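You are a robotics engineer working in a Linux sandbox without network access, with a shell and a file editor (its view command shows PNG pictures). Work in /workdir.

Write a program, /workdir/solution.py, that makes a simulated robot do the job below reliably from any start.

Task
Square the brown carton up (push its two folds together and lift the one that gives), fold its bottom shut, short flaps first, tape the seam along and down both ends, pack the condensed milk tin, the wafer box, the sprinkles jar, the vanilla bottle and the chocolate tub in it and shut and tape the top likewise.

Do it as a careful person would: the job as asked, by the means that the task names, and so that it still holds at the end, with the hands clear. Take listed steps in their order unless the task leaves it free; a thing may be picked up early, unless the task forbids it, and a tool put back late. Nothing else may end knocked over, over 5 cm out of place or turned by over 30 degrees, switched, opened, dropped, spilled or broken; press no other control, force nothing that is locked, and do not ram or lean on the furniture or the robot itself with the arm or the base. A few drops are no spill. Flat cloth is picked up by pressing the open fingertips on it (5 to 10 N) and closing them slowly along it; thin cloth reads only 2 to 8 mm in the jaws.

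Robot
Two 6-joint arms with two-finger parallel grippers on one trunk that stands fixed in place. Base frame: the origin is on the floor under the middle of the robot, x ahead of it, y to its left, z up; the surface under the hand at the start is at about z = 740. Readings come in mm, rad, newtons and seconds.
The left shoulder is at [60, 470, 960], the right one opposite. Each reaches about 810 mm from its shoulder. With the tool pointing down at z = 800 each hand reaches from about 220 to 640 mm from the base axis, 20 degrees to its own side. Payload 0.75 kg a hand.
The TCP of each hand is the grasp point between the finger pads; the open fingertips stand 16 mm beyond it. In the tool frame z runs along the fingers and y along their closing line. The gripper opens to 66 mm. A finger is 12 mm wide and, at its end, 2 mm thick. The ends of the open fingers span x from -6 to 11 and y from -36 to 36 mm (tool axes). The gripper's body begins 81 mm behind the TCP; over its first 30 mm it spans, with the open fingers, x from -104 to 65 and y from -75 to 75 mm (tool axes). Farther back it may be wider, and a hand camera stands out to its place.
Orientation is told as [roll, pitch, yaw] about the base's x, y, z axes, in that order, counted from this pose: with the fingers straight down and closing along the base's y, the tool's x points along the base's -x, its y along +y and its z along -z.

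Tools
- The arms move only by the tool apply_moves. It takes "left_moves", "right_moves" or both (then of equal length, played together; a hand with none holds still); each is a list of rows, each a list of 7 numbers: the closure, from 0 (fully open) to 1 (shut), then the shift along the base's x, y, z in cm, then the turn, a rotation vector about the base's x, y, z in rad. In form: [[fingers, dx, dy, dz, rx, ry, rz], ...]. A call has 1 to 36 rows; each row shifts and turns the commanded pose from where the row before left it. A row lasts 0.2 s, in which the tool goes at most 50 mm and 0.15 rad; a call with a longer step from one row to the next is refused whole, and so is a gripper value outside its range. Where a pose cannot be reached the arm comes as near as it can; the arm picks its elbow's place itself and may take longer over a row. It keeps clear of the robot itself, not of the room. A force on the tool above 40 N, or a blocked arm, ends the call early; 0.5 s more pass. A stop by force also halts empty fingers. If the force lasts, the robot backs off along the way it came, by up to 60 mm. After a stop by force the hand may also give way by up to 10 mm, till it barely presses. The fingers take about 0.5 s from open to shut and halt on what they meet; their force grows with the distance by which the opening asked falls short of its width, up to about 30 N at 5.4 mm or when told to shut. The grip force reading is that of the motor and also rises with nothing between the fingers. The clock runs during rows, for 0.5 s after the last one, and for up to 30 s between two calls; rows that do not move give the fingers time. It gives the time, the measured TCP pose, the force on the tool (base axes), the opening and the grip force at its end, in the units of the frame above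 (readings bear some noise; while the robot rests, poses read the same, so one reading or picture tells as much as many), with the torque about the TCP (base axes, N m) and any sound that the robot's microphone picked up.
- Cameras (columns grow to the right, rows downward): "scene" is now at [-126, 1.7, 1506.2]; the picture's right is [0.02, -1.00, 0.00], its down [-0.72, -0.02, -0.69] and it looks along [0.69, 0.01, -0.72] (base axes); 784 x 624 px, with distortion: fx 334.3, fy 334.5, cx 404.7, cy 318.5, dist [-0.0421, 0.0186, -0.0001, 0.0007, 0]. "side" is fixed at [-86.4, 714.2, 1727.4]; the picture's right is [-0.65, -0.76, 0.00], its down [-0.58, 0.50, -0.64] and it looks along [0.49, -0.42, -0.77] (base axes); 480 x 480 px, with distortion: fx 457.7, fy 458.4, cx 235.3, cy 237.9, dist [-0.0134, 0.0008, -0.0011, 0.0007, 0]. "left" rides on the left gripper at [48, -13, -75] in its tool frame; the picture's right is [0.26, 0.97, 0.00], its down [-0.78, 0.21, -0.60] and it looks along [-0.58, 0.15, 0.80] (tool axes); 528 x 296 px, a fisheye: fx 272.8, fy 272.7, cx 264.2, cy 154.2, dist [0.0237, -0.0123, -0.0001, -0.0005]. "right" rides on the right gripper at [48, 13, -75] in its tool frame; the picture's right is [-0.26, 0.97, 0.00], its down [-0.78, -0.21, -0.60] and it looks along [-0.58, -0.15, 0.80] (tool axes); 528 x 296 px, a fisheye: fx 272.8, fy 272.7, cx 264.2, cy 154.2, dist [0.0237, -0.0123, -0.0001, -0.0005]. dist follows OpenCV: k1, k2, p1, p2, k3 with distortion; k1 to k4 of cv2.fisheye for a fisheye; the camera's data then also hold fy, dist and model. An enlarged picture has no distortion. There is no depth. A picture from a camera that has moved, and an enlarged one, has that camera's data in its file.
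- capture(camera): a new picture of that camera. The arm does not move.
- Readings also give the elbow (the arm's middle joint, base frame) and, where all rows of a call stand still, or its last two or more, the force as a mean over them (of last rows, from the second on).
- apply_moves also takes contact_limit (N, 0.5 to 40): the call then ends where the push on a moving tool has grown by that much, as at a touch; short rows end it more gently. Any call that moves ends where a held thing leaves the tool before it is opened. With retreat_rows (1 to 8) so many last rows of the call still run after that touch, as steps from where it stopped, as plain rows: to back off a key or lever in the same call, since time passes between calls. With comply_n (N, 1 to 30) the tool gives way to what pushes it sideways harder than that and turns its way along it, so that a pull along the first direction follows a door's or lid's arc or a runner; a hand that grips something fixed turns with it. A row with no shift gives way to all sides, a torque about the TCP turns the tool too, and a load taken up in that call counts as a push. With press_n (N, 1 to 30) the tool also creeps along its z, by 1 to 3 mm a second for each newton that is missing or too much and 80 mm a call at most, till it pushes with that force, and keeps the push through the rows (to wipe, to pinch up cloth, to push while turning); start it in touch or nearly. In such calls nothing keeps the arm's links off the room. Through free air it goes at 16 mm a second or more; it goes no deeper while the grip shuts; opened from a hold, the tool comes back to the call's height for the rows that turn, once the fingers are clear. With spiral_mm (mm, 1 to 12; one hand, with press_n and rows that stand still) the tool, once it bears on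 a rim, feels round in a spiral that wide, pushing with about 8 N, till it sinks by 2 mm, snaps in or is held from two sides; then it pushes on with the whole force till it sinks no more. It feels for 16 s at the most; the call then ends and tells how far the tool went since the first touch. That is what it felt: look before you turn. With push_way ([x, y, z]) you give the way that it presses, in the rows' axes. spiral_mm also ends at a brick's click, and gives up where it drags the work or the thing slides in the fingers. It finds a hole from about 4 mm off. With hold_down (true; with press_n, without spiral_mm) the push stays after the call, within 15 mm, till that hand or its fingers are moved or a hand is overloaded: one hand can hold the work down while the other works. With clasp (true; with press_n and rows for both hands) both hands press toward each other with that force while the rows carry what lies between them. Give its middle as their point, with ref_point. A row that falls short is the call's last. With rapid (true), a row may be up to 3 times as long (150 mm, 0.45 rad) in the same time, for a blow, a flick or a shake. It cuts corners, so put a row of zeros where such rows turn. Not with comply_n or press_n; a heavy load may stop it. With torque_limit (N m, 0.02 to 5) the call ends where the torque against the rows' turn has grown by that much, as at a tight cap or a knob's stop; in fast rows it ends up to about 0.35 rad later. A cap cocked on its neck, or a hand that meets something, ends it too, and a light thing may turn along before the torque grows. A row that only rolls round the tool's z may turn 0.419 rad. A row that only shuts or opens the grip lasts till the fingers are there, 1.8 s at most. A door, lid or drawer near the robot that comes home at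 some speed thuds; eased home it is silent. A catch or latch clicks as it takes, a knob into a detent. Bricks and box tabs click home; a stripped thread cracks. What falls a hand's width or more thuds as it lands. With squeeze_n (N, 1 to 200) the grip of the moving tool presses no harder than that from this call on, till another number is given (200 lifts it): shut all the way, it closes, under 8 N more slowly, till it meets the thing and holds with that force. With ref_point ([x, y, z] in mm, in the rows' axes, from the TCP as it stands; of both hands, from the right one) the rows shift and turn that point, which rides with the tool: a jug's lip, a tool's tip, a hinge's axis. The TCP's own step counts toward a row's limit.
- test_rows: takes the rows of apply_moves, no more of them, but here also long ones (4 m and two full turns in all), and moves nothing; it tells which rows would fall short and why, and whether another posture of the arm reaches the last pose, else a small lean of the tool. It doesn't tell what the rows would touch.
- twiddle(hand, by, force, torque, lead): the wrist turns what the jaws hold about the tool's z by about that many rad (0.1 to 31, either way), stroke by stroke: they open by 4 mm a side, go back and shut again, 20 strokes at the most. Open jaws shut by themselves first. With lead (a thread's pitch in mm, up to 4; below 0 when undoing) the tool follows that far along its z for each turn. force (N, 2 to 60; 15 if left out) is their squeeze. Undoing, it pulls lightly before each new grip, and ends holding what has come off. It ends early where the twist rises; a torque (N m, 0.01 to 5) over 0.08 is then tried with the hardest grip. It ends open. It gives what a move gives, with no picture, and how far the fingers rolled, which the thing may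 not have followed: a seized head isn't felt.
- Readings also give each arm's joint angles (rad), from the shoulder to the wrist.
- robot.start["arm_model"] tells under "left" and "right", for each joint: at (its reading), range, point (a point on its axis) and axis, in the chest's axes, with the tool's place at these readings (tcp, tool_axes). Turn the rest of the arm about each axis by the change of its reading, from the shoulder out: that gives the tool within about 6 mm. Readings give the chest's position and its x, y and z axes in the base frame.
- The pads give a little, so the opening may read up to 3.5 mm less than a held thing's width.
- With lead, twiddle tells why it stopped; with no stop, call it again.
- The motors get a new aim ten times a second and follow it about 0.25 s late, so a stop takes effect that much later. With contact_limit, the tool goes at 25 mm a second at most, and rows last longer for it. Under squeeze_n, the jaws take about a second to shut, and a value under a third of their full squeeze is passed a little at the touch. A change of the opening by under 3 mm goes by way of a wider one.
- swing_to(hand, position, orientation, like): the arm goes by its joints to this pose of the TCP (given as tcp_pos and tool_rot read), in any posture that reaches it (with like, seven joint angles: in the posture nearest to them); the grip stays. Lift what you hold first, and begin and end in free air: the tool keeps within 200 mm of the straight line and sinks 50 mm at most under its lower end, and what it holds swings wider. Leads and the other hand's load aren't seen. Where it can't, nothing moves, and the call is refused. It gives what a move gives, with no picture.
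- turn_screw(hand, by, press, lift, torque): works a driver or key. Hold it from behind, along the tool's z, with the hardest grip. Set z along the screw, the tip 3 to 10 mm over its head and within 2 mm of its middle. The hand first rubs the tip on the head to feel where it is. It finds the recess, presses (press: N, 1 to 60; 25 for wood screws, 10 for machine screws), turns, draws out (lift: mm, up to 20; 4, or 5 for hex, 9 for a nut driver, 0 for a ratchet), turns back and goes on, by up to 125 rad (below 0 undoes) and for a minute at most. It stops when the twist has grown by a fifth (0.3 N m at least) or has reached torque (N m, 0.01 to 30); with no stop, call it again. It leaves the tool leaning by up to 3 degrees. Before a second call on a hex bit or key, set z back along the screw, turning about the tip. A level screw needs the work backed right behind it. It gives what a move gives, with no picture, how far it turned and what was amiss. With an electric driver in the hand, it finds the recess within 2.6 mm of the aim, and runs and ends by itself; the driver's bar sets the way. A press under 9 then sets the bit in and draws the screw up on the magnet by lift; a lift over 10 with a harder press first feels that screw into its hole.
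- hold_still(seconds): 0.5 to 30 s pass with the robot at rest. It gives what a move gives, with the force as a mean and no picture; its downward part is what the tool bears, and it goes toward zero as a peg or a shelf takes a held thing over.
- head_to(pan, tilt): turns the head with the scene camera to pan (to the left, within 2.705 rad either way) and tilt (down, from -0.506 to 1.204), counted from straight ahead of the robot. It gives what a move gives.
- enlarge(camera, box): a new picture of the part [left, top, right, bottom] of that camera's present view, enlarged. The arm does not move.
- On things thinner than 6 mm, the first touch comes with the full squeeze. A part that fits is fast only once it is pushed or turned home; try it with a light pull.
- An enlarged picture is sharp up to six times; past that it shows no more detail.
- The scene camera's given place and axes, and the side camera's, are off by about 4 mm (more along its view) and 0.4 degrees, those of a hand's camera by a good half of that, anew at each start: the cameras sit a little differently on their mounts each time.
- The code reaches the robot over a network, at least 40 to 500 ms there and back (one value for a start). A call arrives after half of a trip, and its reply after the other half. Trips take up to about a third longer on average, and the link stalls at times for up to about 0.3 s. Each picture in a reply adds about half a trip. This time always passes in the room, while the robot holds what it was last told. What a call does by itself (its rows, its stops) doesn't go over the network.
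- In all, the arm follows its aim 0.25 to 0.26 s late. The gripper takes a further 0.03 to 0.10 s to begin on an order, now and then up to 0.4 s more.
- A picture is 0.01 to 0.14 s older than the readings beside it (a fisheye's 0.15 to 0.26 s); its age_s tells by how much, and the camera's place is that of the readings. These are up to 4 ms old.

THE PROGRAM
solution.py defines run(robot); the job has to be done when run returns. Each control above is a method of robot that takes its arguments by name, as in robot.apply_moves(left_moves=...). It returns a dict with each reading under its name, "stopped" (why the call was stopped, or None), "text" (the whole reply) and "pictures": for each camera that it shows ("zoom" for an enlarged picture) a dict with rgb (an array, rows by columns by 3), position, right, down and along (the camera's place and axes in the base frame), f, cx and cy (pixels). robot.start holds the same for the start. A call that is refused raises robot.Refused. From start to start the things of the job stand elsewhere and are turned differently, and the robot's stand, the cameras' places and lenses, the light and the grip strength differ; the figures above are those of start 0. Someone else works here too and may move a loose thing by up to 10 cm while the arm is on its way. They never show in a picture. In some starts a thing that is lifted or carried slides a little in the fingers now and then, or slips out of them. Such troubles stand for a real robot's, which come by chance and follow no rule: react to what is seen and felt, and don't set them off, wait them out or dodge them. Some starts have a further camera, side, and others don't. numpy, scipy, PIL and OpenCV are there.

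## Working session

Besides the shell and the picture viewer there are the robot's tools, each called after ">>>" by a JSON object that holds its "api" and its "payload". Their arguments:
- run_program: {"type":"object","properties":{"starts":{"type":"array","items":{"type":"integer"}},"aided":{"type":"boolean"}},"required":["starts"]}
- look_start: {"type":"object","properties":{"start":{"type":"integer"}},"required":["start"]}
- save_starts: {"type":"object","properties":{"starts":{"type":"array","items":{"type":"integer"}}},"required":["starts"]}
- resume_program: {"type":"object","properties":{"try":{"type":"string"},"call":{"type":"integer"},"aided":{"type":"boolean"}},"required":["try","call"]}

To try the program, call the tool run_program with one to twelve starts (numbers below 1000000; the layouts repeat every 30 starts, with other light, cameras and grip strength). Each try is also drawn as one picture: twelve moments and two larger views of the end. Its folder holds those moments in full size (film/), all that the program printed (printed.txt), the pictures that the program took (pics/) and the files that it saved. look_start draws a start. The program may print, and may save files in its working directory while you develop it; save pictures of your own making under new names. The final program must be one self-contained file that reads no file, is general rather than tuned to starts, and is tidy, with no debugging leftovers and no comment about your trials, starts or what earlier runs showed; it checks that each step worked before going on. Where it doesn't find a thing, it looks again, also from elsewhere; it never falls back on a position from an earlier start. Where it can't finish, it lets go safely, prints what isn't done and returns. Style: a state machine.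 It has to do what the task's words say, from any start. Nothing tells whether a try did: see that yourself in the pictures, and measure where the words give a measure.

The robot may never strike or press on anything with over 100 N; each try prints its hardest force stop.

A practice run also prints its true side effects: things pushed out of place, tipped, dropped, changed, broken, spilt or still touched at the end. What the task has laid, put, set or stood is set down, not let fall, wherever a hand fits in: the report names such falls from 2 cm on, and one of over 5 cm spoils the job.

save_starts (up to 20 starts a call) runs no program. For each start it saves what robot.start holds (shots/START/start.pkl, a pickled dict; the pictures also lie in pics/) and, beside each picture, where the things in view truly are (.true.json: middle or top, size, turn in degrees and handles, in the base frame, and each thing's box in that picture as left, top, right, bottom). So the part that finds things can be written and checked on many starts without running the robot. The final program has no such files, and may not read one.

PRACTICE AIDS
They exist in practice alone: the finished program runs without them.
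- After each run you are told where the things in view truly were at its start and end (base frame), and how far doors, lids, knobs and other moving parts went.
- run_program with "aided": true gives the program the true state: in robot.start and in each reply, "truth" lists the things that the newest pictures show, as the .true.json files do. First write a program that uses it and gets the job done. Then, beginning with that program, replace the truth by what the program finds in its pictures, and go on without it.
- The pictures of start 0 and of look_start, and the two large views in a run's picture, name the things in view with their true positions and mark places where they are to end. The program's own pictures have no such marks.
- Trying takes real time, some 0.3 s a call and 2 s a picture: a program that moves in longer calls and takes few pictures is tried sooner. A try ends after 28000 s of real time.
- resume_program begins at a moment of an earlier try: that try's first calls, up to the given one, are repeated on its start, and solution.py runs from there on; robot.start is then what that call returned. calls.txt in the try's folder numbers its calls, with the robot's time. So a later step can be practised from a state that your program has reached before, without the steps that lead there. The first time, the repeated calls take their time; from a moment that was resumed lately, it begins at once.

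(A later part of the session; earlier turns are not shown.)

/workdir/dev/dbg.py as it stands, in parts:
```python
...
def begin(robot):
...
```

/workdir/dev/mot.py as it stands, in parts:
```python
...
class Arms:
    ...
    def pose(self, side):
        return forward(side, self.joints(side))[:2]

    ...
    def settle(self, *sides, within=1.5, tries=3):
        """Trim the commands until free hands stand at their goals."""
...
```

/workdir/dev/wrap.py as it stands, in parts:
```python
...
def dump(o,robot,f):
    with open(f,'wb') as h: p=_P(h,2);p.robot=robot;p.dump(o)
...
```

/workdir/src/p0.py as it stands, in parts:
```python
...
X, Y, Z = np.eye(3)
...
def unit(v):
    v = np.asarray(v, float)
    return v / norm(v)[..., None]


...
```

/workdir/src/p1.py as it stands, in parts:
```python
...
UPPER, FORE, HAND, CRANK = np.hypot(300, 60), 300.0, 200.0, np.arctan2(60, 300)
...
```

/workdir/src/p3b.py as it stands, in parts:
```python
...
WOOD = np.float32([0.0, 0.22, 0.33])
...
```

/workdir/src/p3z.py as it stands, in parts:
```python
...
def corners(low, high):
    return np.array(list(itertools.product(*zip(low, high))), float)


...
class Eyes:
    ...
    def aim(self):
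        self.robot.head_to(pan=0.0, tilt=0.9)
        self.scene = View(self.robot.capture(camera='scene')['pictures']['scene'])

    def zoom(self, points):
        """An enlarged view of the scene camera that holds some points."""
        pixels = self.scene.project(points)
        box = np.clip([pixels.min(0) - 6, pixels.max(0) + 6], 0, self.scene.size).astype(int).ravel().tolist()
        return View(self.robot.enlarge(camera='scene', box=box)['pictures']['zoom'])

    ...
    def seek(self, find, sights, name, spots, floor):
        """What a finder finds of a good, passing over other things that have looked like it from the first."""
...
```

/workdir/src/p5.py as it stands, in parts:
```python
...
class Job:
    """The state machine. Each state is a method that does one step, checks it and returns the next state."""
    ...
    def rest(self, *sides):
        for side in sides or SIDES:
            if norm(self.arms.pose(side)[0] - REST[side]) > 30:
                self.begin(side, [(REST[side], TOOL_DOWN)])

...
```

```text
truly, at the start (base frame, mm): brown carton middle [410.0, -136.0, 742.0], turned -95.0 degrees; condensed milk tin middle [325.0, 78.0, 773.0], turned 58.0 degrees; brown carton inside top [360.0, -132.0, 818.0], turned -95.0 degrees; wafer box middle [528.0, 45.0, 780.0], turned 49.0 degrees; sprinkles jar middle [619.0, 125.0, 777.0], turned -88.0 degrees; vanilla bottle middle [428.0, 112.0, 781.0], turned -23.0 degrees; chocolate tub middle [539.0, 144.0, 767.0], turned -91.0 degrees; coil spring middle [423.0, 176.0, 762.0], turned -90.0 degrees; crank paddle middle [460.0, 256.0, 800.0], turned 0.0 degrees; lock knob middle [477.0, 176.0, 761.0], turned -90.0 degrees; avocado wedge middle [332.0, 206.0, 756.0], turned -84.0 degrees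; oak peg board middle [450.0, 228.0, 757.0], turned -90.0 degrees; avocado cube middle [332.0, 264.0, 756.0], turned -96.0 degrees; blue tasting dish middle [332.0, 235.0, 744.0], turned -90.0 degrees; sieve disc middle [580.0, 260.0, 793.0], turned -90.0 degrees; brown carton left bottom flap middle [322.0, -103.0, 748.0], turned to 0.0 degrees (shut 90.0, open 0.0)
truly, at the end (base frame, mm): brown carton middle [364.0, -237.0, 871.0], turned -44.0 degrees; condensed milk tin middle [293.0, 87.0, 773.0], turned 38.0 degrees; brown carton inside top [417.0, -183.0, 921.0], turned -44.0 degrees; wafer box middle [528.0, 45.0, 780.0], turned 49.0 degrees; sprinkles jar middle [619.0, 125.0, 777.0], turned -88.0 degrees; vanilla bottle middle [428.0, 112.0, 781.0], turned -23.0 degrees; chocolate tub middle [539.0, 144.0, 767.0], turned -91.0 degrees; brown carton left bottom flap middle [373.0, -141.0, 923.0], turned to 90.0 degrees (shut 90.0, open 0.0); green tape gun middle [598.0, -360.0, 1044.0], turned 131.0 degrees; brown carton left wall middle [347.0, -113.0, 871.0], turned to 87.4 degrees (shut 90.0, open 0.0); brown carton front bottom flap middle [390.0, -210.0, 927.0], turned to 90.3 degrees (shut 90.0, open 0.0); brown carton back bottom flap middle [449.0, -160.0, 927.0], turned to 90.3 degrees (shut 90.0, open 0.0); brown carton back wall middle [476.0, -132.0, 871.0], turned to 92.6 degrees (shut 90.0, open 0.0); brown carton right bottom flap middle [466.0, -228.0, 923.0], turned to 90.0 degrees (shut 90.0, open 0.0); brown carton left top flap middle [347.0, -113.0, 781.0], turned to -0.7 degrees (shut 90.0, open 0.0); brown carton right wall middle [492.0, -256.0, 871.0], turned to 87.4 degrees (shut 90.0, open 0.0)
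truly, parts that move: brown carton left bottom flap turns from 90 (shut) to 0 (open) degrees: 0 at the start, 0 to 105.9 on the way, 90 at the end; brown carton front bottom flap turns from 90 (shut) to 0 (open) degrees: 0 at the start, -4 to 90.3 on the way, 90.3 at the end; brown carton left wall turns from 90 (shut) to 0 (open) degrees: 2 at the start, 2 to 93.9 on the way, 87.4 at the end; brown carton back bottom flap turns from 90 (shut) to 0 (open) degrees: 0 at the start, -10 to 90.7 on the way, 90.3 at the end; brown carton right bottom flap turns from 90 (shut) to 0 (open) degrees: -0 at the start, -0.2 to 105.4 on the way, 90 at the end; brown carton back wall turns from 90 (shut) to 0 (open) degrees: 178 at the start, 86.1 to 178 on the way, 92.6 at the end; brown carton left top flap turns from 90 (shut) to 0 (open) degrees: 0 at the start, -0.9 to 0 on the way, -0.7 at the end; brown carton front top flap turns from 90 (shut) to 0 (open) degrees: 0 at the start, -0.7 to 7.2 on the way, 3 at the end

start 96: the program ran to its end; ended at 1388 s after 571 calls; force stops 0; side effects: none; picture: runs/077_start96/film.png
truly, at the start (base frame, mm): brown carton middle [431.0, -29.0, 742.0], turned -65.0 degrees; condensed milk tin middle [310.0, 193.0, 773.0], turned -19.0 degrees; brown carton inside top [387.0, -50.0, 818.0], turned -65.0 degrees; wafer box middle [616.0, 140.0, 780.0], turned -22.0 degrees; sprinkles jar middle [483.0, 154.0, 777.0], turned -62.0 degrees; vanilla bottle middle [669.0, 213.0, 781.0], turned 45.0 degrees; chocolate tub middle [551.0, 238.0, 767.0], turned -114.0 degrees; brown carton left bottom flap middle [339.0, -45.0, 748.0], turned to 0.0 degrees (shut 90.0, open 0.0); brown carton front bottom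 flap middle [347.0, -69.0, 742.0], turned to 0.0 degrees (shut 90.0, open 0.0); brown carton left wall middle [421.0, -6.0, 748.0], turned to 2.0 degrees (shut 90.0, open 0.0); brown carton back bottom flap middle [411.0, -205.0, 751.0], turned to 0.0 degrees (shut 90.0, open 0.0); brown carton back wall middle [496.0, -165.0, 751.0], turned to 178.0 degrees (shut 90.0, open 0.0); brown carton right bottom flap middle [425.0, -226.0, 744.0], turned to -0.0 degrees (shut 90.0, open 0.0); brown carton left top flap middle [502.0, 32.0, 748.0], turned to 0.0 degrees (shut 90.0, open 0.0); brown carton right wall middle [506.0, -187.0, 744.0], turned to 2.0 degrees (shut 90.0, open 0.0); brown carton front top flap middle [516.0, 11.0, 742.0], turned to 0.0 degrees (shut 90.0, open 0.0)
truly, at the end (base frame, mm): brown carton middle [453.0, -65.0, 797.0], turned -47.0 degrees; condensed milk tin middle [339.0, -126.0, 780.0], turned -92.0 degrees; brown carton inside top [396.0, -117.0, 748.0], turned -47.0 degrees; wafer box middle [404.0, -174.0, 787.0], turned 36.0 degrees; sprinkles jar middle [451.0, -123.0, 785.0], turned -80.0 degrees; vanilla bottle middle [348.0, -68.0, 788.0], turned 107.0 degrees; chocolate tub middle [397.0, -75.0, 774.0], turned -177.0 degrees; push pop tube middle [319.0, -622.0, 777.0], turned -90.0 degrees; push pop lid middle [311.0, -536.0, 749.0], turned -90.0 degrees; avocado cube middle [332.0, 364.0, 756.0], turned -96.0 degrees; push pop tube middle [401.0, -622.0, 777.0], turned -90.0 degrees; crank paddle middle [460.0, 356.0, 800.0], turned 0.0 degrees; push pop lid middle [398.0, -536.0, 749.0], turned -90.0 degrees; avocado wedge middle [332.0, 306.0, 756.0], turned -84.0 degrees; blue tasting dish middle [332.0, 335.0,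 744.0], turned -90.0 degrees; plunger middle [330.0, -741.0, 780.0], turned -90.0 degrees
truly, parts that move: brown carton left bottom flap turns from 90 (shut) to 0 (open) degrees: 0 at the start, 0 to 105.5 on the way, 89.7 at the end; brown carton front bottom flap turns from 90 (shut) to 0 (open) degrees: 0 at the start, -3 to 90.5 on the way, 90 at the end; brown carton left wall turns from 90 (shut) to 0 (open) degrees: 2 at the start, 2 to 93.7 on the way, 87.4 at the end; brown carton back bottom flap turns from 90 (shut) to 0 (open) degrees: 0 at the start, -10 to 90.7 on the way, 90 at the end; brown carton back wall turns from 90 (shut) to 0 (open) degrees: 178 at the start, 86.3 to 178 on the way, 92.6 at the end; brown carton right bottom flap turns from 90 (shut) to 0 (open) degrees: -0 at the start, -0.3 to 105.6 on the way, 89.7 at the end; brown carton left top flap turns from 90 (shut) to 0 (open) degrees: 0 at the start, -69.8 to 107.3 on the way, 90 at the end; brown carton right wall turns from 90 (shut) to 0 (open) degrees: 2 at the start, 2 to 93.7 on the way, 87.4 at the end

start 97: the program ran to its end; ended at 433 s after 196 calls; force stops 0; side effects: kit box back is still touched; kit box back bottom is still touched; picture: runs/077_start97/film.png
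truly, at the start (base frame, mm): brown carton middle [433.0, -59.0, 742.0], turned -84.0 degrees; condensed milk tin middle [519.0, 123.0, 773.0], turned 105.0 degrees; brown carton inside top [384.0, -64.0, 818.0], turned -84.0 degrees; wafer box middle [693.0, 228.0, 780.0], turned -158.0 degrees; sprinkles jar middle [655.0, 116.0, 777.0], turned -99.0 degrees; vanilla bottle middle [369.0, 152.0, 781.0], turned 160.0 degrees; chocolate tub middle [541.0, 204.0, 767.0], turned 15.0 degrees; brown carton front bottom flap middle [340.0, -69.0, 742.0], turned to 0.0 degrees (shut 90.0, open 0.0); brown carton left bottom flap middle [341.0, -43.0, 748.0], turned to 0.0 degrees (shut 90.0, open 0.0); brown carton back bottom flap middle [356.0, -218.0, 751.0], turned to 0.0 degrees (shut 90.0, open 0.0); brown carton right bottom flap middle [362.0, -242.0, 744.0], turned to -0.0 degrees (shut 90.0, open 0.0); brown carton left wall middle [430.0, -34.0, 748.0], turned to 2.0 degrees (shut 90.0, open 0.0); brown carton back wall middle [449.0, -208.0, 751.0], turned to 178.0 degrees (shut 90.0, open 0.0); coil spring middle [423.0, 276.0, 762.0], turned -90.0 degrees; avocado wedge middle [332.0, 306.0, 756.0], turned -84.0 degrees; lock knob middle [477.0, 276.0, 761.0], turned -90.0 degrees
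truly, at the end (base frame, mm): brown carton middle [342.0, -243.0, 871.0], turned -27.0 degrees; condensed milk tin middle [519.0, 123.0, 773.0], turned 105.0 degrees; brown carton inside top [377.0, -175.0, 921.0], turned -27.0 degrees; wafer box middle [693.0, 228.0, 780.0], turned -158.0 degrees; sprinkles jar middle [655.0, 116.0, 777.0], turned -99.0 degrees; vanilla bottle middle [275.0, 111.0, 781.0], turned 160.0 degrees; chocolate tub middle [541.0, 204.0, 767.0], turned 15.0 degrees; brown carton back bottom flap middle [414.0, -118.0, 964.0], turned to 13.9 degrees (shut 90.0, open 0.0); brown carton back wall middle [418.0, -109.0, 871.0], turned to 92.6 degrees (shut 90.0, open 0.0); brown carton front bottom flap middle [341.0, -244.0, 965.0], turned to -1.3 degrees (shut 90.0, open 0.0); brown carton right bottom flap middle [437.0, -204.0, 925.0], turned to 87.7 degrees (shut 90.0, open 0.0); brown carton left bottom flap middle [320.0, -147.0, 937.0], turned to 69.2 degrees (shut 90.0, open 0.0); brown carton left wall middle [289.0, -129.0, 871.0], turned to 87.4 degrees (shut 90.0, open 0.0); brown carton back top flap middle [419.0, -107.0, 778.0], turned to -3.8 degrees (shut 90.0, open 0.0); brown carton right wall middle [470.0, -223.0, 871.0], turned to 87.4 degrees (shut 90.0, open 0.0); brown carton left top flap middle [289.0, -129.0, 781.0], turned to -1.1 degrees (shut 90.0, open 0.0)
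truly, parts that move: brown carton front bottom flap turns from 90 (shut) to 0 (open) degrees: 0 at the start, -4.1 to 0.1 on the way, -1.3 at the end; brown carton left bottom flap turns from 90 (shut) to 0 (open) degrees: 0 at the start, 0 to 107.4 on the way, 69.2 at the end; brown carton back bottom flap turns from 90 (shut) to 0 (open) degrees: 0 at the start, -10.9 to 17 on the way, 13.9 at the end; brown carton right bottom flap turns from 90 (shut) to 0 (open) degrees: -0 at the start, -0.4 to 106.7 on the way, 87.7 at the end; brown carton left wall turns from 90 (shut) to 0 (open) degrees: 2 at the start, 2 to 94.2 on the way, 87.4 at the end; brown carton back wall turns from 90 (shut) to 0 (open) degrees: 178 at the start, 85.8 to 178 on the way, 92.6 at the end; brown carton left top flap turns from 90 (shut) to 0 (open) degrees: 0 at the start, -1.2 to 0 on the way, -1.1 at the end; brown carton front top flap turns from 90 (shut) to 0 (open) degrees: 0 at the start, -1.2 to 6.4 on the way, 6.4 at the end

start 100: the program ran to its end; ended at 1149 s after 534 calls; force stops 0; side effects: none; picture: runs/077_start100/film.png
truly, at the start (base frame, mm): brown carton middle [478.0, -63.0, 742.0], turned -90.0 degrees; condensed milk tin middle [347.0, 182.0, 773.0], turned 112.0 degrees; brown carton inside top [428.0, -63.0, 818.0], turned -90.0 degrees; wafer box middle [526.0, 117.0, 780.0], turned -93.0 degrees; sprinkles jar middle [360.0, 93.0, 777.0], turned 31.0 degrees; vanilla bottle middle [671.0, 182.0, 781.0], turned -154.0 degrees; chocolate tub middle [576.0, 226.0, 767.0], turned 60.0 degrees; coil spring middle [423.0, 276.0, 762.0], turned -90.0 degrees; crank paddle middle [460.0, 356.0, 800.0], turned 0.0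 degrees; avocado wedge middle [332.0, 306.0, 756.0], turned -84.0 degrees; lock knob middle [477.0, 276.0, 761.0], turned -90.0 degrees; brown carton left bottom flap middle [388.0, -37.0, 748.0], turned to 0.0 degrees (shut 90.0, open 0.0); brown carton front bottom flap middle [384.0, -63.0, 742.0], turned to 0.0 degrees (shut 90.0, open 0.0); brown carton back bottom flap middle [384.0, -212.0, 751.0], turned to 0.0 degrees (shut 90.0, open 0.0); blue tasting dish middle [332.0, 335.0, 744.0], turned -90.0 degrees; avocado cube middle [332.0, 364.0, 756.0], turned -96.0 degrees
truly, at the end (base frame, mm): brown carton middle [453.0, -86.0, 797.0], turned -46.0 degrees; condensed milk tin middle [348.0, -146.0, 780.0], turned -32.0 degrees; brown carton inside top [398.0, -140.0, 748.0], turned -46.0 degrees; wafer box middle [410.0, -195.0, 787.0], turned -141.0 degrees; sprinkles jar middle [454.0, -139.0, 785.0], turned 0.0 degrees; vanilla bottle middle [350.0, -92.0, 788.0], turned -179.0 degrees; chocolate tub middle [397.0, -98.0, 774.0], turned 25.0 degrees; push pop tube middle [319.0, -622.0, 777.0], turned -90.0 degrees; push pop lid middle [311.0, -536.0, 749.0], turned -90.0 degrees; avocado cube middle [332.0, 364.0, 756.0], turned -96.0 degrees; crank paddle middle [460.0, 356.0, 800.0], turned 0.0 degrees; push pop tube middle [401.0, -622.0, 777.0], turned -90.0 degrees; push pop lid middle [398.0, -536.0, 749.0], turned -90.0 degrees; avocado wedge middle [332.0, 306.0, 756.0], turned -84.0 degrees; blue tasting dish middle [332.0, 335.0, 744.0], turned -90.0 degrees; plunger middle [330.0, -741.0, 780.0], turned -90.0 degrees
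truly, parts that move: brown carton left bottom flap turns from 90 (shut) to 0 (open) degrees: 0 at the start, 0 to 106.9 on the way, 89.7 at the end; brown carton front bottom flap turns from 90 (shut) to 0 (open) degrees: 0 at the start, -2 to 90.5 on the way, 90 at the end; brown carton back bottom flap turns from 90 (shut) to 0 (open) degrees: 0 at the start, -9.9 to 90.7 on the way, 90 at the end; brown carton right bottom flap turns from 90 (shut) to 0 (open) degrees: -0 at the start, -0.3 to 106.7 on the way, 89.7 at the end; brown carton left wall turns from 90 (shut) to 0 (open) degrees: 2 at the start, 2 to 94.6 on the way, 87.4 at the end; brown carton back wall turns from 90 (shut) to 0 (open) degrees: 178 at the start, 85.4 to 178 on the way, 92.6 at the end; brown carton left top flap turns from 90 (shut) to 0 (open) degrees: 0 at the start, -61.2 to 107.3 on the way, 90 at the end; brown carton front top flap turns from 90 (shut) to 0 (open) degrees: 0 at the start, -59.8 to 90.8 on the way, 90.3 at the end

start 101: the program ran to its end; ended at 1034 s after 511 calls; force stops 0; side effects: none; picture: runs/077_start101/film.png
truly, at the start (base frame, mm): brown carton middle [400.0, -90.0, 742.0], turned -90.0 degrees; condensed milk tin middle [292.0, 112.0, 773.0], turned -81.0 degrees; brown carton inside top [350.0, -90.0, 818.0], turned -90.0 degrees; wafer box middle [597.0, 111.0, 780.0], turned 174.0 degrees; sprinkles jar middle [511.0, 80.0, 777.0], turned -172.0 degrees; vanilla bottle middle [431.0, 137.0, 781.0], turned -118.0 degrees; chocolate tub middle [588.0, 171.0, 767.0], turned -94.0 degrees; brown carton left bottom flap middle [310.0, -65.0, 748.0], turned to 0.0 degrees (shut 90.0, open 0.0); brown carton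 front bottom flap middle [306.0, -90.0, 742.0], turned to 0.0 degrees (shut 90.0, open 0.0); brown carton back bottom flap middle [306.0, -240.0, 751.0], turned to 0.0 degrees (shut 90.0, open 0.0); brown carton left wall middle [400.0, -65.0, 748.0], turned to 2.0 degrees (shut 90.0, open 0.0); brown carton back wall middle [400.0, -240.0, 751.0], turned to 178.0 degrees (shut 90.0, open 0.0); coil spring middle [373.0, 226.0, 762.0], turned -90.0 degrees; brown carton right bottom flap middle [310.0, -265.0, 744.0], turned to -0.0 degrees (shut 90.0, open 0.0); crank paddle middle [410.0, 306.0, 800.0], turned 0.0 degrees; lock knob middle [427.0, 226.0, 761.0], turned -90.0 degrees
truly, at the end (base frame, mm): brown carton middle [456.0, -105.0, 797.0], turned -47.0 degrees; condensed milk tin middle [346.0, -165.0, 780.0], turned 21.0 degrees; brown carton inside top [400.0, -158.0, 748.0], turned -47.0 degrees; wafer box middle [412.0, -212.0, 787.0], turned 43.0 degrees; sprinkles jar middle [454.0, -161.0, 785.0], turned -69.0 degrees; vanilla bottle middle [354.0, -108.0, 788.0], turned 177.0 degrees; chocolate tub middle [395.0, -114.0, 774.0], turned -71.0 degrees; push pop lid middle [261.0, -586.0, 749.0], turned -90.0 degrees; crank paddle middle [410.0, 306.0, 800.0], turned 0.0 degrees; yellow pudding basin middle [415.0, 460.0, 776.0], turned -90.0 degrees; push pop lid middle [348.0, -586.0, 749.0], turned -90.0 degrees; avocado cube middle [282.0, 314.0, 756.0], turned -96.0 degrees; push pop tube middle [269.0, -672.0, 777.0], turned -90.0 degrees; push pop tube middle [351.0, -672.0, 777.0], turned -90.0 degrees; green tape gun middle [431.0, -456.0, 769.0], turned 11.0 degrees; blue tasting dish middle [282.0, 285.0, 744.0], turned -90.0 degrees
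truly, parts that move: brown carton left bottom flap turns from 90 (shut) to 0 (open) degrees: 0 at the start, 0 to 106 on the way, 89.7 at the end; brown carton front bottom flap turns from 90 (shut) to 0 (open) degrees: 0 at the start, -3.9 to 90.4 on the way, 90 at the end; brown carton back bottom flap turns from 90 (shut) to 0 (open) degrees: 0 at the start, -10.3 to 90.7 on the way, 90 at the end; brown carton left wall turns from 90 (shut) to 0 (open) degrees: 2 at the start, 2 to 93.4 on the way, 87.4 at the end; brown carton back wall turns from 90 (shut) to 0 (open) degrees: 178 at the start, 86.6 to 178 on the way, 92.6 at the end; brown carton right bottom flap turns from 90 (shut) to 0 (open) degrees: -0 at the start, -0 to 106.4 on the way, 89.7 at the end; brown carton right wall turns from 90 (shut) to 0 (open) degrees: 2 at the start, 2 to 93.4 on the way, 87.4 at the end; brown carton left top flap turns from 90 (shut) to 0 (open) degrees: 0 at the start, -61.7 to 104.9 on the way, 90 at the end

start 102: the program ran to its end; ended at 1258 s after 532 calls; force stops 0; side effects: none; picture: runs/077_start102/film.png
truly, at the start (base frame, mm): brown carton middle [441.0, -44.0, 742.0], turned -96.0 degrees; condensed milk tin middle [415.0, 144.0, 773.0], turned 90.0 degrees; brown carton inside top [392.0, -39.0, 818.0], turned -96.0 degrees; wafer box middle [623.0, 77.0, 780.0], turned -114.0 degrees; sprinkles jar middle [680.0, 183.0, 777.0], turned -26.0 degrees; vanilla bottle middle [604.0, -38.0, 781.0], turned 53.0 degrees; chocolate tub middle [605.0, 219.0, 767.0], turned -83.0 degrees; brown carton back bottom flap middle [333.0, -184.0, 751.0], turned to 0.0 degrees (shut 90.0, open 0.0); brown carton back wall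 middle [427.0, -193.0, 751.0], turned to 178.0 degrees (shut 90.0, open 0.0); brown carton front bottom flap middle [348.0, -35.0, 742.0], turned to 0.0 degrees (shut 90.0, open 0.0); brown carton left bottom flap middle [354.0, -11.0, 748.0], turned to 0.0 degrees (shut 90.0, open 0.0); brown carton left wall middle [444.0, -19.0, 748.0], turned to 2.0 degrees (shut 90.0, open 0.0); brown carton back top flap middle [520.0, -203.0, 751.0], turned to 0.0 degrees (shut 90.0, open 0.0); yellow pudding basin middle [465.0, 510.0, 776.0], turned -90.0 degrees; brown carton front top flap middle [535.0, -53.0, 742.0], turned to 0.0 degrees (shut 90.0, open 0.0); brown carton left top flap middle [533.0, -28.0, 748.0], turned to 0.0 degrees (shut 90.0, open 0.0)
truly, at the end (base frame, mm): brown carton middle [451.0, -67.0, 797.0], turned -47.0 degrees; condensed milk tin middle [342.0, -126.0, 780.0], turned -151.0 degrees; brown carton inside top [394.0, -120.0, 748.0], turned -47.0 degrees; wafer box middle [407.0, -170.0, 787.0], turned 47.0 degrees; sprinkles jar middle [448.0, -120.0, 785.0], turned 23.0 degrees; vanilla bottle middle [345.0, -69.0, 788.0], turned 136.0 degrees; chocolate tub middle [390.0, -74.0, 774.0], turned 111.0 degrees; push pop tube middle [319.0, -622.0, 777.0], turned -90.0 degrees; push pop lid middle [311.0, -536.0, 749.0], turned -90.0 degrees; avocado cube middle [332.0, 364.0, 756.0], turned -96.0 degrees; crank paddle middle [460.0, 356.0, 800.0], turned 0.0 degrees; push pop tube middle [401.0, -622.0, 777.0], turned -90.0 degrees; push pop lid middle [398.0, -536.0, 749.0], turned -90.0 degrees; avocado wedge middle [332.0, 306.0, 756.0], turned -84.0 degrees; blue tasting dish middle [332.0, 335.0, 744.0], turned -90.0 degrees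; plunger middle [330.0, -741.0, 780.0], turned -90.0 degrees
truly, parts that move: brown carton back bottom flap turns from 90 (shut) to 0 (open) degrees: 0 at the start, -9.8 to 90.7 on the way, 90 at the end; brown carton back wall turns from 90 (shut) to 0 (open) degrees: 178 at the start, 86.2 to 178 on the way, 92.6 at the end; brown carton front bottom flap turns from 90 (shut) to 0 (open) degrees: 0 at the start, -3.6 to 90.4 on the way, 90 at the end; brown carton left bottom flap turns from 90 (shut) to 0 (open) degrees: 0 at the start, 0 to 104.2 on the way, 89.7 at the end; brown carton left wall turns from 90 (shut) to 0 (open) degrees: 2 at the start, 2 to 93.8 on the way, 87.4 at the end; brown carton back top flap turns from 90 (shut) to 0 (open) degrees: 0 at the start, -60.4 to 90.3 on the way, 90.2 at the end; brown carton front top flap turns from 90 (shut) to 0 (open) degrees: 0 at the start, -59.4 to 90.7 on the way, 90.3 at the end; brown carton left top flap turns from 90 (shut) to 0 (open) degrees: 0 at the start, -62.1 to 106.2 on the way, 90 at the end

start 106: the program ran to its end; ended at 1141 s after 536 calls; force stops 0; side effects: none; picture: runs/077_start106/film.png
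truly, at the start (base frame, mm): condensed milk tin middle [388.0, 13.0, 773.0], turned 82.0 degrees; brown carton inside top [353.0, -159.0, 818.0], turned -81.0 degrees; wafer box middle [638.0, 132.0, 780.0], turned 78.0 degrees; sprinkles jar middle [294.0, 65.0, 777.0], turned -129.0 degrees; vanilla bottle middle [563.0, 168.0, 781.0], turned -71.0 degrees; chocolate tub middle [500.0, 54.0, 767.0], turned 146.0 degrees; brown carton left bottom flap middle [309.0, -141.0, 748.0], turned to 0.0 degrees (shut 90.0, open 0.0); brown carton front bottom flap middle [309.0, -167.0, 742.0], turned to 0.0 degrees (shut 90.0, open 0.0); brown carton left wall middle [398.0, -127.0, 748.0], turned to 2.0 degrees (shut 90.0, open 0.0); brown carton back bottom flap middle [333.0, -314.0, 751.0], turned to 0.0 degrees (shut 90.0, open 0.0); brown carton back wall middle [426.0, -299.0, 751.0], turned to 178.0 degrees (shut 90.0, open 0.0); brown carton right bottom flap middle [341.0, -339.0, 744.0], turned to -0.0 degrees (shut 90.0, open 0.0); brown carton left top flap middle [487.0, -112.0, 748.0], turned to 0.0 degrees (shut 90.0, open 0.0); brown carton front top flap middle [495.0, -136.0, 742.0], turned to 0.0 degrees (shut 90.0, open 0.0); brown carton right wall middle [430.0, -324.0, 744.0], turned to 2.0 degrees (shut 90.0, open 0.0); yellow pudding basin middle [465.0, 410.0, 776.0], turned -90.0 degrees
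truly, at the end (base frame, mm): brown carton middle [455.0, -110.0, 797.0], turned -45.0 degrees; condensed milk tin middle [352.0, -170.0, 780.0], turned 142.0 degrees; brown carton inside top [401.0, -164.0, 748.0], turned -45.0 degrees; wafer box middle [412.0, -218.0, 787.0], turned -136.0 degrees; sprinkles jar middle [456.0, -161.0, 785.0], turned -174.0 degrees; vanilla bottle middle [346.0, -112.0, 788.0], turned 124.0 degrees; chocolate tub middle [396.0, -118.0, 774.0], turned -154.0 degrees; push pop lid middle [311.0, -636.0, 749.0], turned -90.0 degrees; green tape gun middle [423.0, -484.0, 769.0], turned 5.0 degrees; yellow pudding basin middle [465.0, 410.0, 776.0], turned -90.0 degrees; avocado cube middle [332.0, 264.0, 756.0], turned -96.0 degrees; push pop lid middle [398.0, -636.0, 749.0], turned -90.0 degrees; push pop tube middle [319.0, -722.0, 777.0], turned -90.0 degrees; crank paddle middle [460.0, 256.0, 800.0], turned 0.0 degrees; push pop tube middle [401.0, -722.0, 777.0], turned -90.0 degrees; blue tasting dish middle [332.0, 235.0, 744.0], turned -90.0 degrees
truly, parts that move: brown carton left bottom flap turns from 90 (shut) to 0 (open) degrees: 0 at the start, 0 to 105.3 on the way, 89.7 at the end; brown carton front bottom flap turns from 90 (shut) to 0 (open) degrees: 0 at the start, -3.8 to 90.5 on the way, 90 at the end; brown carton left wall turns from 90 (shut) to 0 (open) degrees: 2 at the start, 2 to 94.3 on the way, 87.4 at the end; brown carton back bottom flap turns from 90 (shut) to 0 (open) degrees: 0 at the start, -10.3 to 90.7 on the way, 90 at the end; brown carton back wall turns from 90 (shut) to 0 (open) degrees: 178 at the start, 85.7 to 178 on the way, 92.6 at the end; brown carton right bottom flap turns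 from 90 (shut) to 0 (open) degrees: -0 at the start, -0 to 105.6 on the way, 89.7 at the end; brown carton left top flap turns from 90 (shut) to 0 (open) degrees: 0 at the start, -62.2 to 106.9 on the way, 90 at the end; brown carton front top flap turns from 90 (shut) to 0 (open) degrees: 0 at the start, -59.8 to 90.8 on the way, 90.3 at the end

start 114: the program ran to its end; ended at 1286 s after 629 calls; force stops 0; side effects: none; picture: runs/077_start114/film.png
truly, at the start (base frame, mm): brown carton middle [455.0, -40.0, 742.0], turned -94.0 degrees; condensed milk tin middle [422.0, 123.0, 773.0], turned -88.0 degrees; brown carton inside top [405.0, -36.0, 818.0], turned -94.0 degrees; wafer box middle [516.0, 117.0, 780.0], turned 34.0 degrees; sprinkles jar middle [479.0, 196.0, 777.0], turned -72.0 degrees; vanilla bottle middle [571.0, 189.0, 781.0], turned -85.0 degrees; chocolate tub middle [552.0, 263.0, 767.0], turned 97.0 degrees; crank paddle middle [460.0, 356.0, 800.0], turned 0.0 degrees; coil spring middle [423.0, 276.0, 762.0], turned -90.0 degrees; avocado wedge middle [332.0, 306.0, 756.0], turned -84.0 degrees; lock knob middle [477.0, 276.0, 761.0], turned -90.0 degrees; avocado cube middle [332.0, 364.0, 756.0], turned -96.0 degrees; blue tasting dish middle [332.0, 335.0, 744.0], turned -90.0 degrees; oak peg board middle [450.0, 328.0, 757.0], turned -90.0 degrees; brown carton back bottom flap middle [352.0, -183.0, 751.0], turned to 0.0 degrees (shut 90.0, open 0.0); brown carton front bottom flap middle [361.0, -34.0, 742.0], turned to 0.0 degrees (shut 90.0, open 0.0)
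truly, at the end (base frame, mm): brown carton middle [452.0, -90.0, 797.0], turned -49.0 degrees; condensed milk tin middle [341.0, -146.0, 780.0], turned 38.0 degrees; brown carton inside top [394.0, -140.0, 748.0], turned -49.0 degrees; wafer box middle [402.0, -192.0, 787.0], turned 34.0 degrees; sprinkles jar middle [450.0, -143.0, 785.0], turned -98.0 degrees; vanilla bottle middle [349.0, -87.0, 788.0], turned 32.0 degrees; chocolate tub middle [396.0, -98.0, 774.0], turned -5.0 degrees; push pop tube middle [319.0, -622.0, 777.0], turned -90.0 degrees; push pop lid middle [311.0, -536.0, 749.0], turned -90.0 degrees; avocado cube middle [332.0, 364.0, 756.0], turned -96.0 degrees; crank paddle middle [460.0, 356.0, 800.0], turned 0.0 degrees; push pop tube middle [401.0, -622.0, 777.0], turned -90.0 degrees; push pop lid middle [398.0, -536.0, 749.0], turned -90.0 degrees; avocado wedge middle [332.0, 306.0, 756.0], turned -84.0 degrees; plunger middle [330.0, -740.0, 780.0], turned -90.0 degrees; blue tasting dish middle [332.0, 335.0, 744.0], turned -90.0 degrees
truly, parts that move: brown carton back bottom flap turns from 90 (shut) to 0 (open) degrees: 0 at the start, -10 to 90.7 on the way, 90 at the end; brown carton front bottom flap turns from 90 (shut) to 0 (open) degrees: 0 at the start, -3.7 to 90.6 on the way, 90 at the end; brown carton left bottom flap turns from 90 (shut) to 0 (open) degrees: 0 at the start, 0 to 106.2 on the way, 89.7 at the end; brown carton right bottom flap turns from 90 (shut) to 0 (open) degrees: -0 at the start, -0.4 to 106 on the way, 89.7 at the end; brown carton back wall turns from 90 (shut) to 0 (open) degrees: 178 at the start, 85.1 to 178 on the way, 92.6 at the end; brown carton left wall turns from 90 (shut) to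 0 (open) degrees: 2 at the start, 2 to 94.9 on the way, 87.4 at the end; brown carton right wall turns from 90 (shut) to 0 (open) degrees: 2 at the start, 2 to 94.9 on the way, 87.4 at the end; brown carton left top flap turns from 90 (shut) to 0 (open) degrees: 0 at the start, -62 to 107.8 on the way, 90 at the end

start 115: the program ran to its end; ended at 1255 s after 570 calls; force stops 0; side effects: none; picture: runs/077_start115/film.png
truly, at the start (base frame, mm): brown carton middle [493.0, -50.0, 742.0], turned -79.0 degrees; condensed milk tin middle [440.0, 148.0, 773.0], turned -115.0 degrees; brown carton inside top [445.0, -60.0, 818.0], turned -79.0 degrees; wafer box middle [325.0, 128.0, 780.0], turned 40.0 degrees; sprinkles jar middle [526.0, 190.0, 777.0], turned 83.0 degrees; vanilla bottle middle [578.0, 126.0, 781.0], turned -131.0 degrees; chocolate tub middle [639.0, 236.0, 767.0], turned 42.0 degrees; brown carton back bottom flap middle [430.0, -215.0, 751.0], turned to 0.0 degrees (shut 90.0, open 0.0); brown carton front bottom flap middle [401.0, -68.0, 742.0], turned to 0.0 degrees (shut 90.0, open 0.0); brown carton left bottom flap middle [400.0, -43.0, 748.0], turned to 0.0 degrees (shut 90.0, open 0.0); yellow pudding basin middle [465.0, 510.0, 776.0], turned -90.0 degrees; brown carton back wall middle [522.0, -197.0, 751.0], turned to 178.0 degrees (shut 90.0, open 0.0); brown carton left wall middle [489.0, -25.0, 748.0], turned to 2.0 degrees (shut 90.0, open 0.0); green tape gun middle [476.0, -374.0, 769.0], turned 13.0 degrees; brown carton back top flap middle [614.0, -179.0, 751.0], turned to 0.0 degrees (shut 90.0, open 0.0); brown carton left top flap middle [577.0, -8.0, 748.0], turned to 0.0 degrees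 (shut 90.0, open 0.0)
truly, at the end (base frame, mm): brown carton middle [461.0, -78.0, 797.0], turned -47.0 degrees; condensed milk tin middle [355.0, -140.0, 780.0], turned 21.0 degrees; brown carton inside top [405.0, -130.0, 748.0], turned -47.0 degrees; wafer box middle [416.0, -186.0, 787.0], turned -137.0 degrees; sprinkles jar middle [460.0, -137.0, 785.0], turned 151.0 degrees; vanilla bottle middle [358.0, -81.0, 788.0], turned -13.0 degrees; chocolate tub middle [405.0, -88.0, 774.0], turned 165.0 degrees; push pop tube middle [319.0, -622.0, 777.0], turned -90.0 degrees; push pop lid middle [311.0, -536.0, 749.0], turned -90.0 degrees; avocado cube middle [332.0, 364.0, 756.0], turned -96.0 degrees; crank paddle middle [460.0, 356.0, 800.0], turned 0.0 degrees; push pop tube middle [401.0, -622.0, 777.0], turned -90.0 degrees; push pop lid middle [398.0, -536.0, 749.0], turned -90.0 degrees; avocado wedge middle [332.0, 306.0, 756.0], turned -84.0 degrees; blue tasting dish middle [332.0, 335.0, 744.0], turned -90.0 degrees; plunger middle [330.0, -740.0, 780.0], turned -90.0 degrees
truly, parts that move: brown carton back bottom flap turns from 90 (shut) to 0 (open) degrees: 0 at the start, -9.4 to 90.7 on the way, 90 at the end; brown carton front bottom flap turns from 90 (shut) to 0 (open) degrees: 0 at the start, -3.7 to 90.5 on the way, 90 at the end; brown carton left bottom flap turns from 90 (shut) to 0 (open) degrees: 0 at the start, 0 to 106 on the way, 89.7 at the end; brown carton back wall turns from 90 (shut) to 0 (open) degrees: 178 at the start, 86.7 to 178 on the way, 92.6 at the end; brown carton left wall turns from 90 (shut) to 0 (open) degrees: 2 at the start, 2 to 93.3 on the way, 87.4 at the end; brown carton back top flap turns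 from 90 (shut) to 0 (open) degrees: 0 at the start, -61.2 to 90.3 on the way, 90.2 at the end; brown carton left top flap turns from 90 (shut) to 0 (open) degrees: 0 at the start, -61.5 to 103.7 on the way, 90 at the end; brown carton front top flap turns from 90 (shut) to 0 (open) degrees: 0 at the start, -59.1 to 90.7 on the way, 90.3 at the end
```

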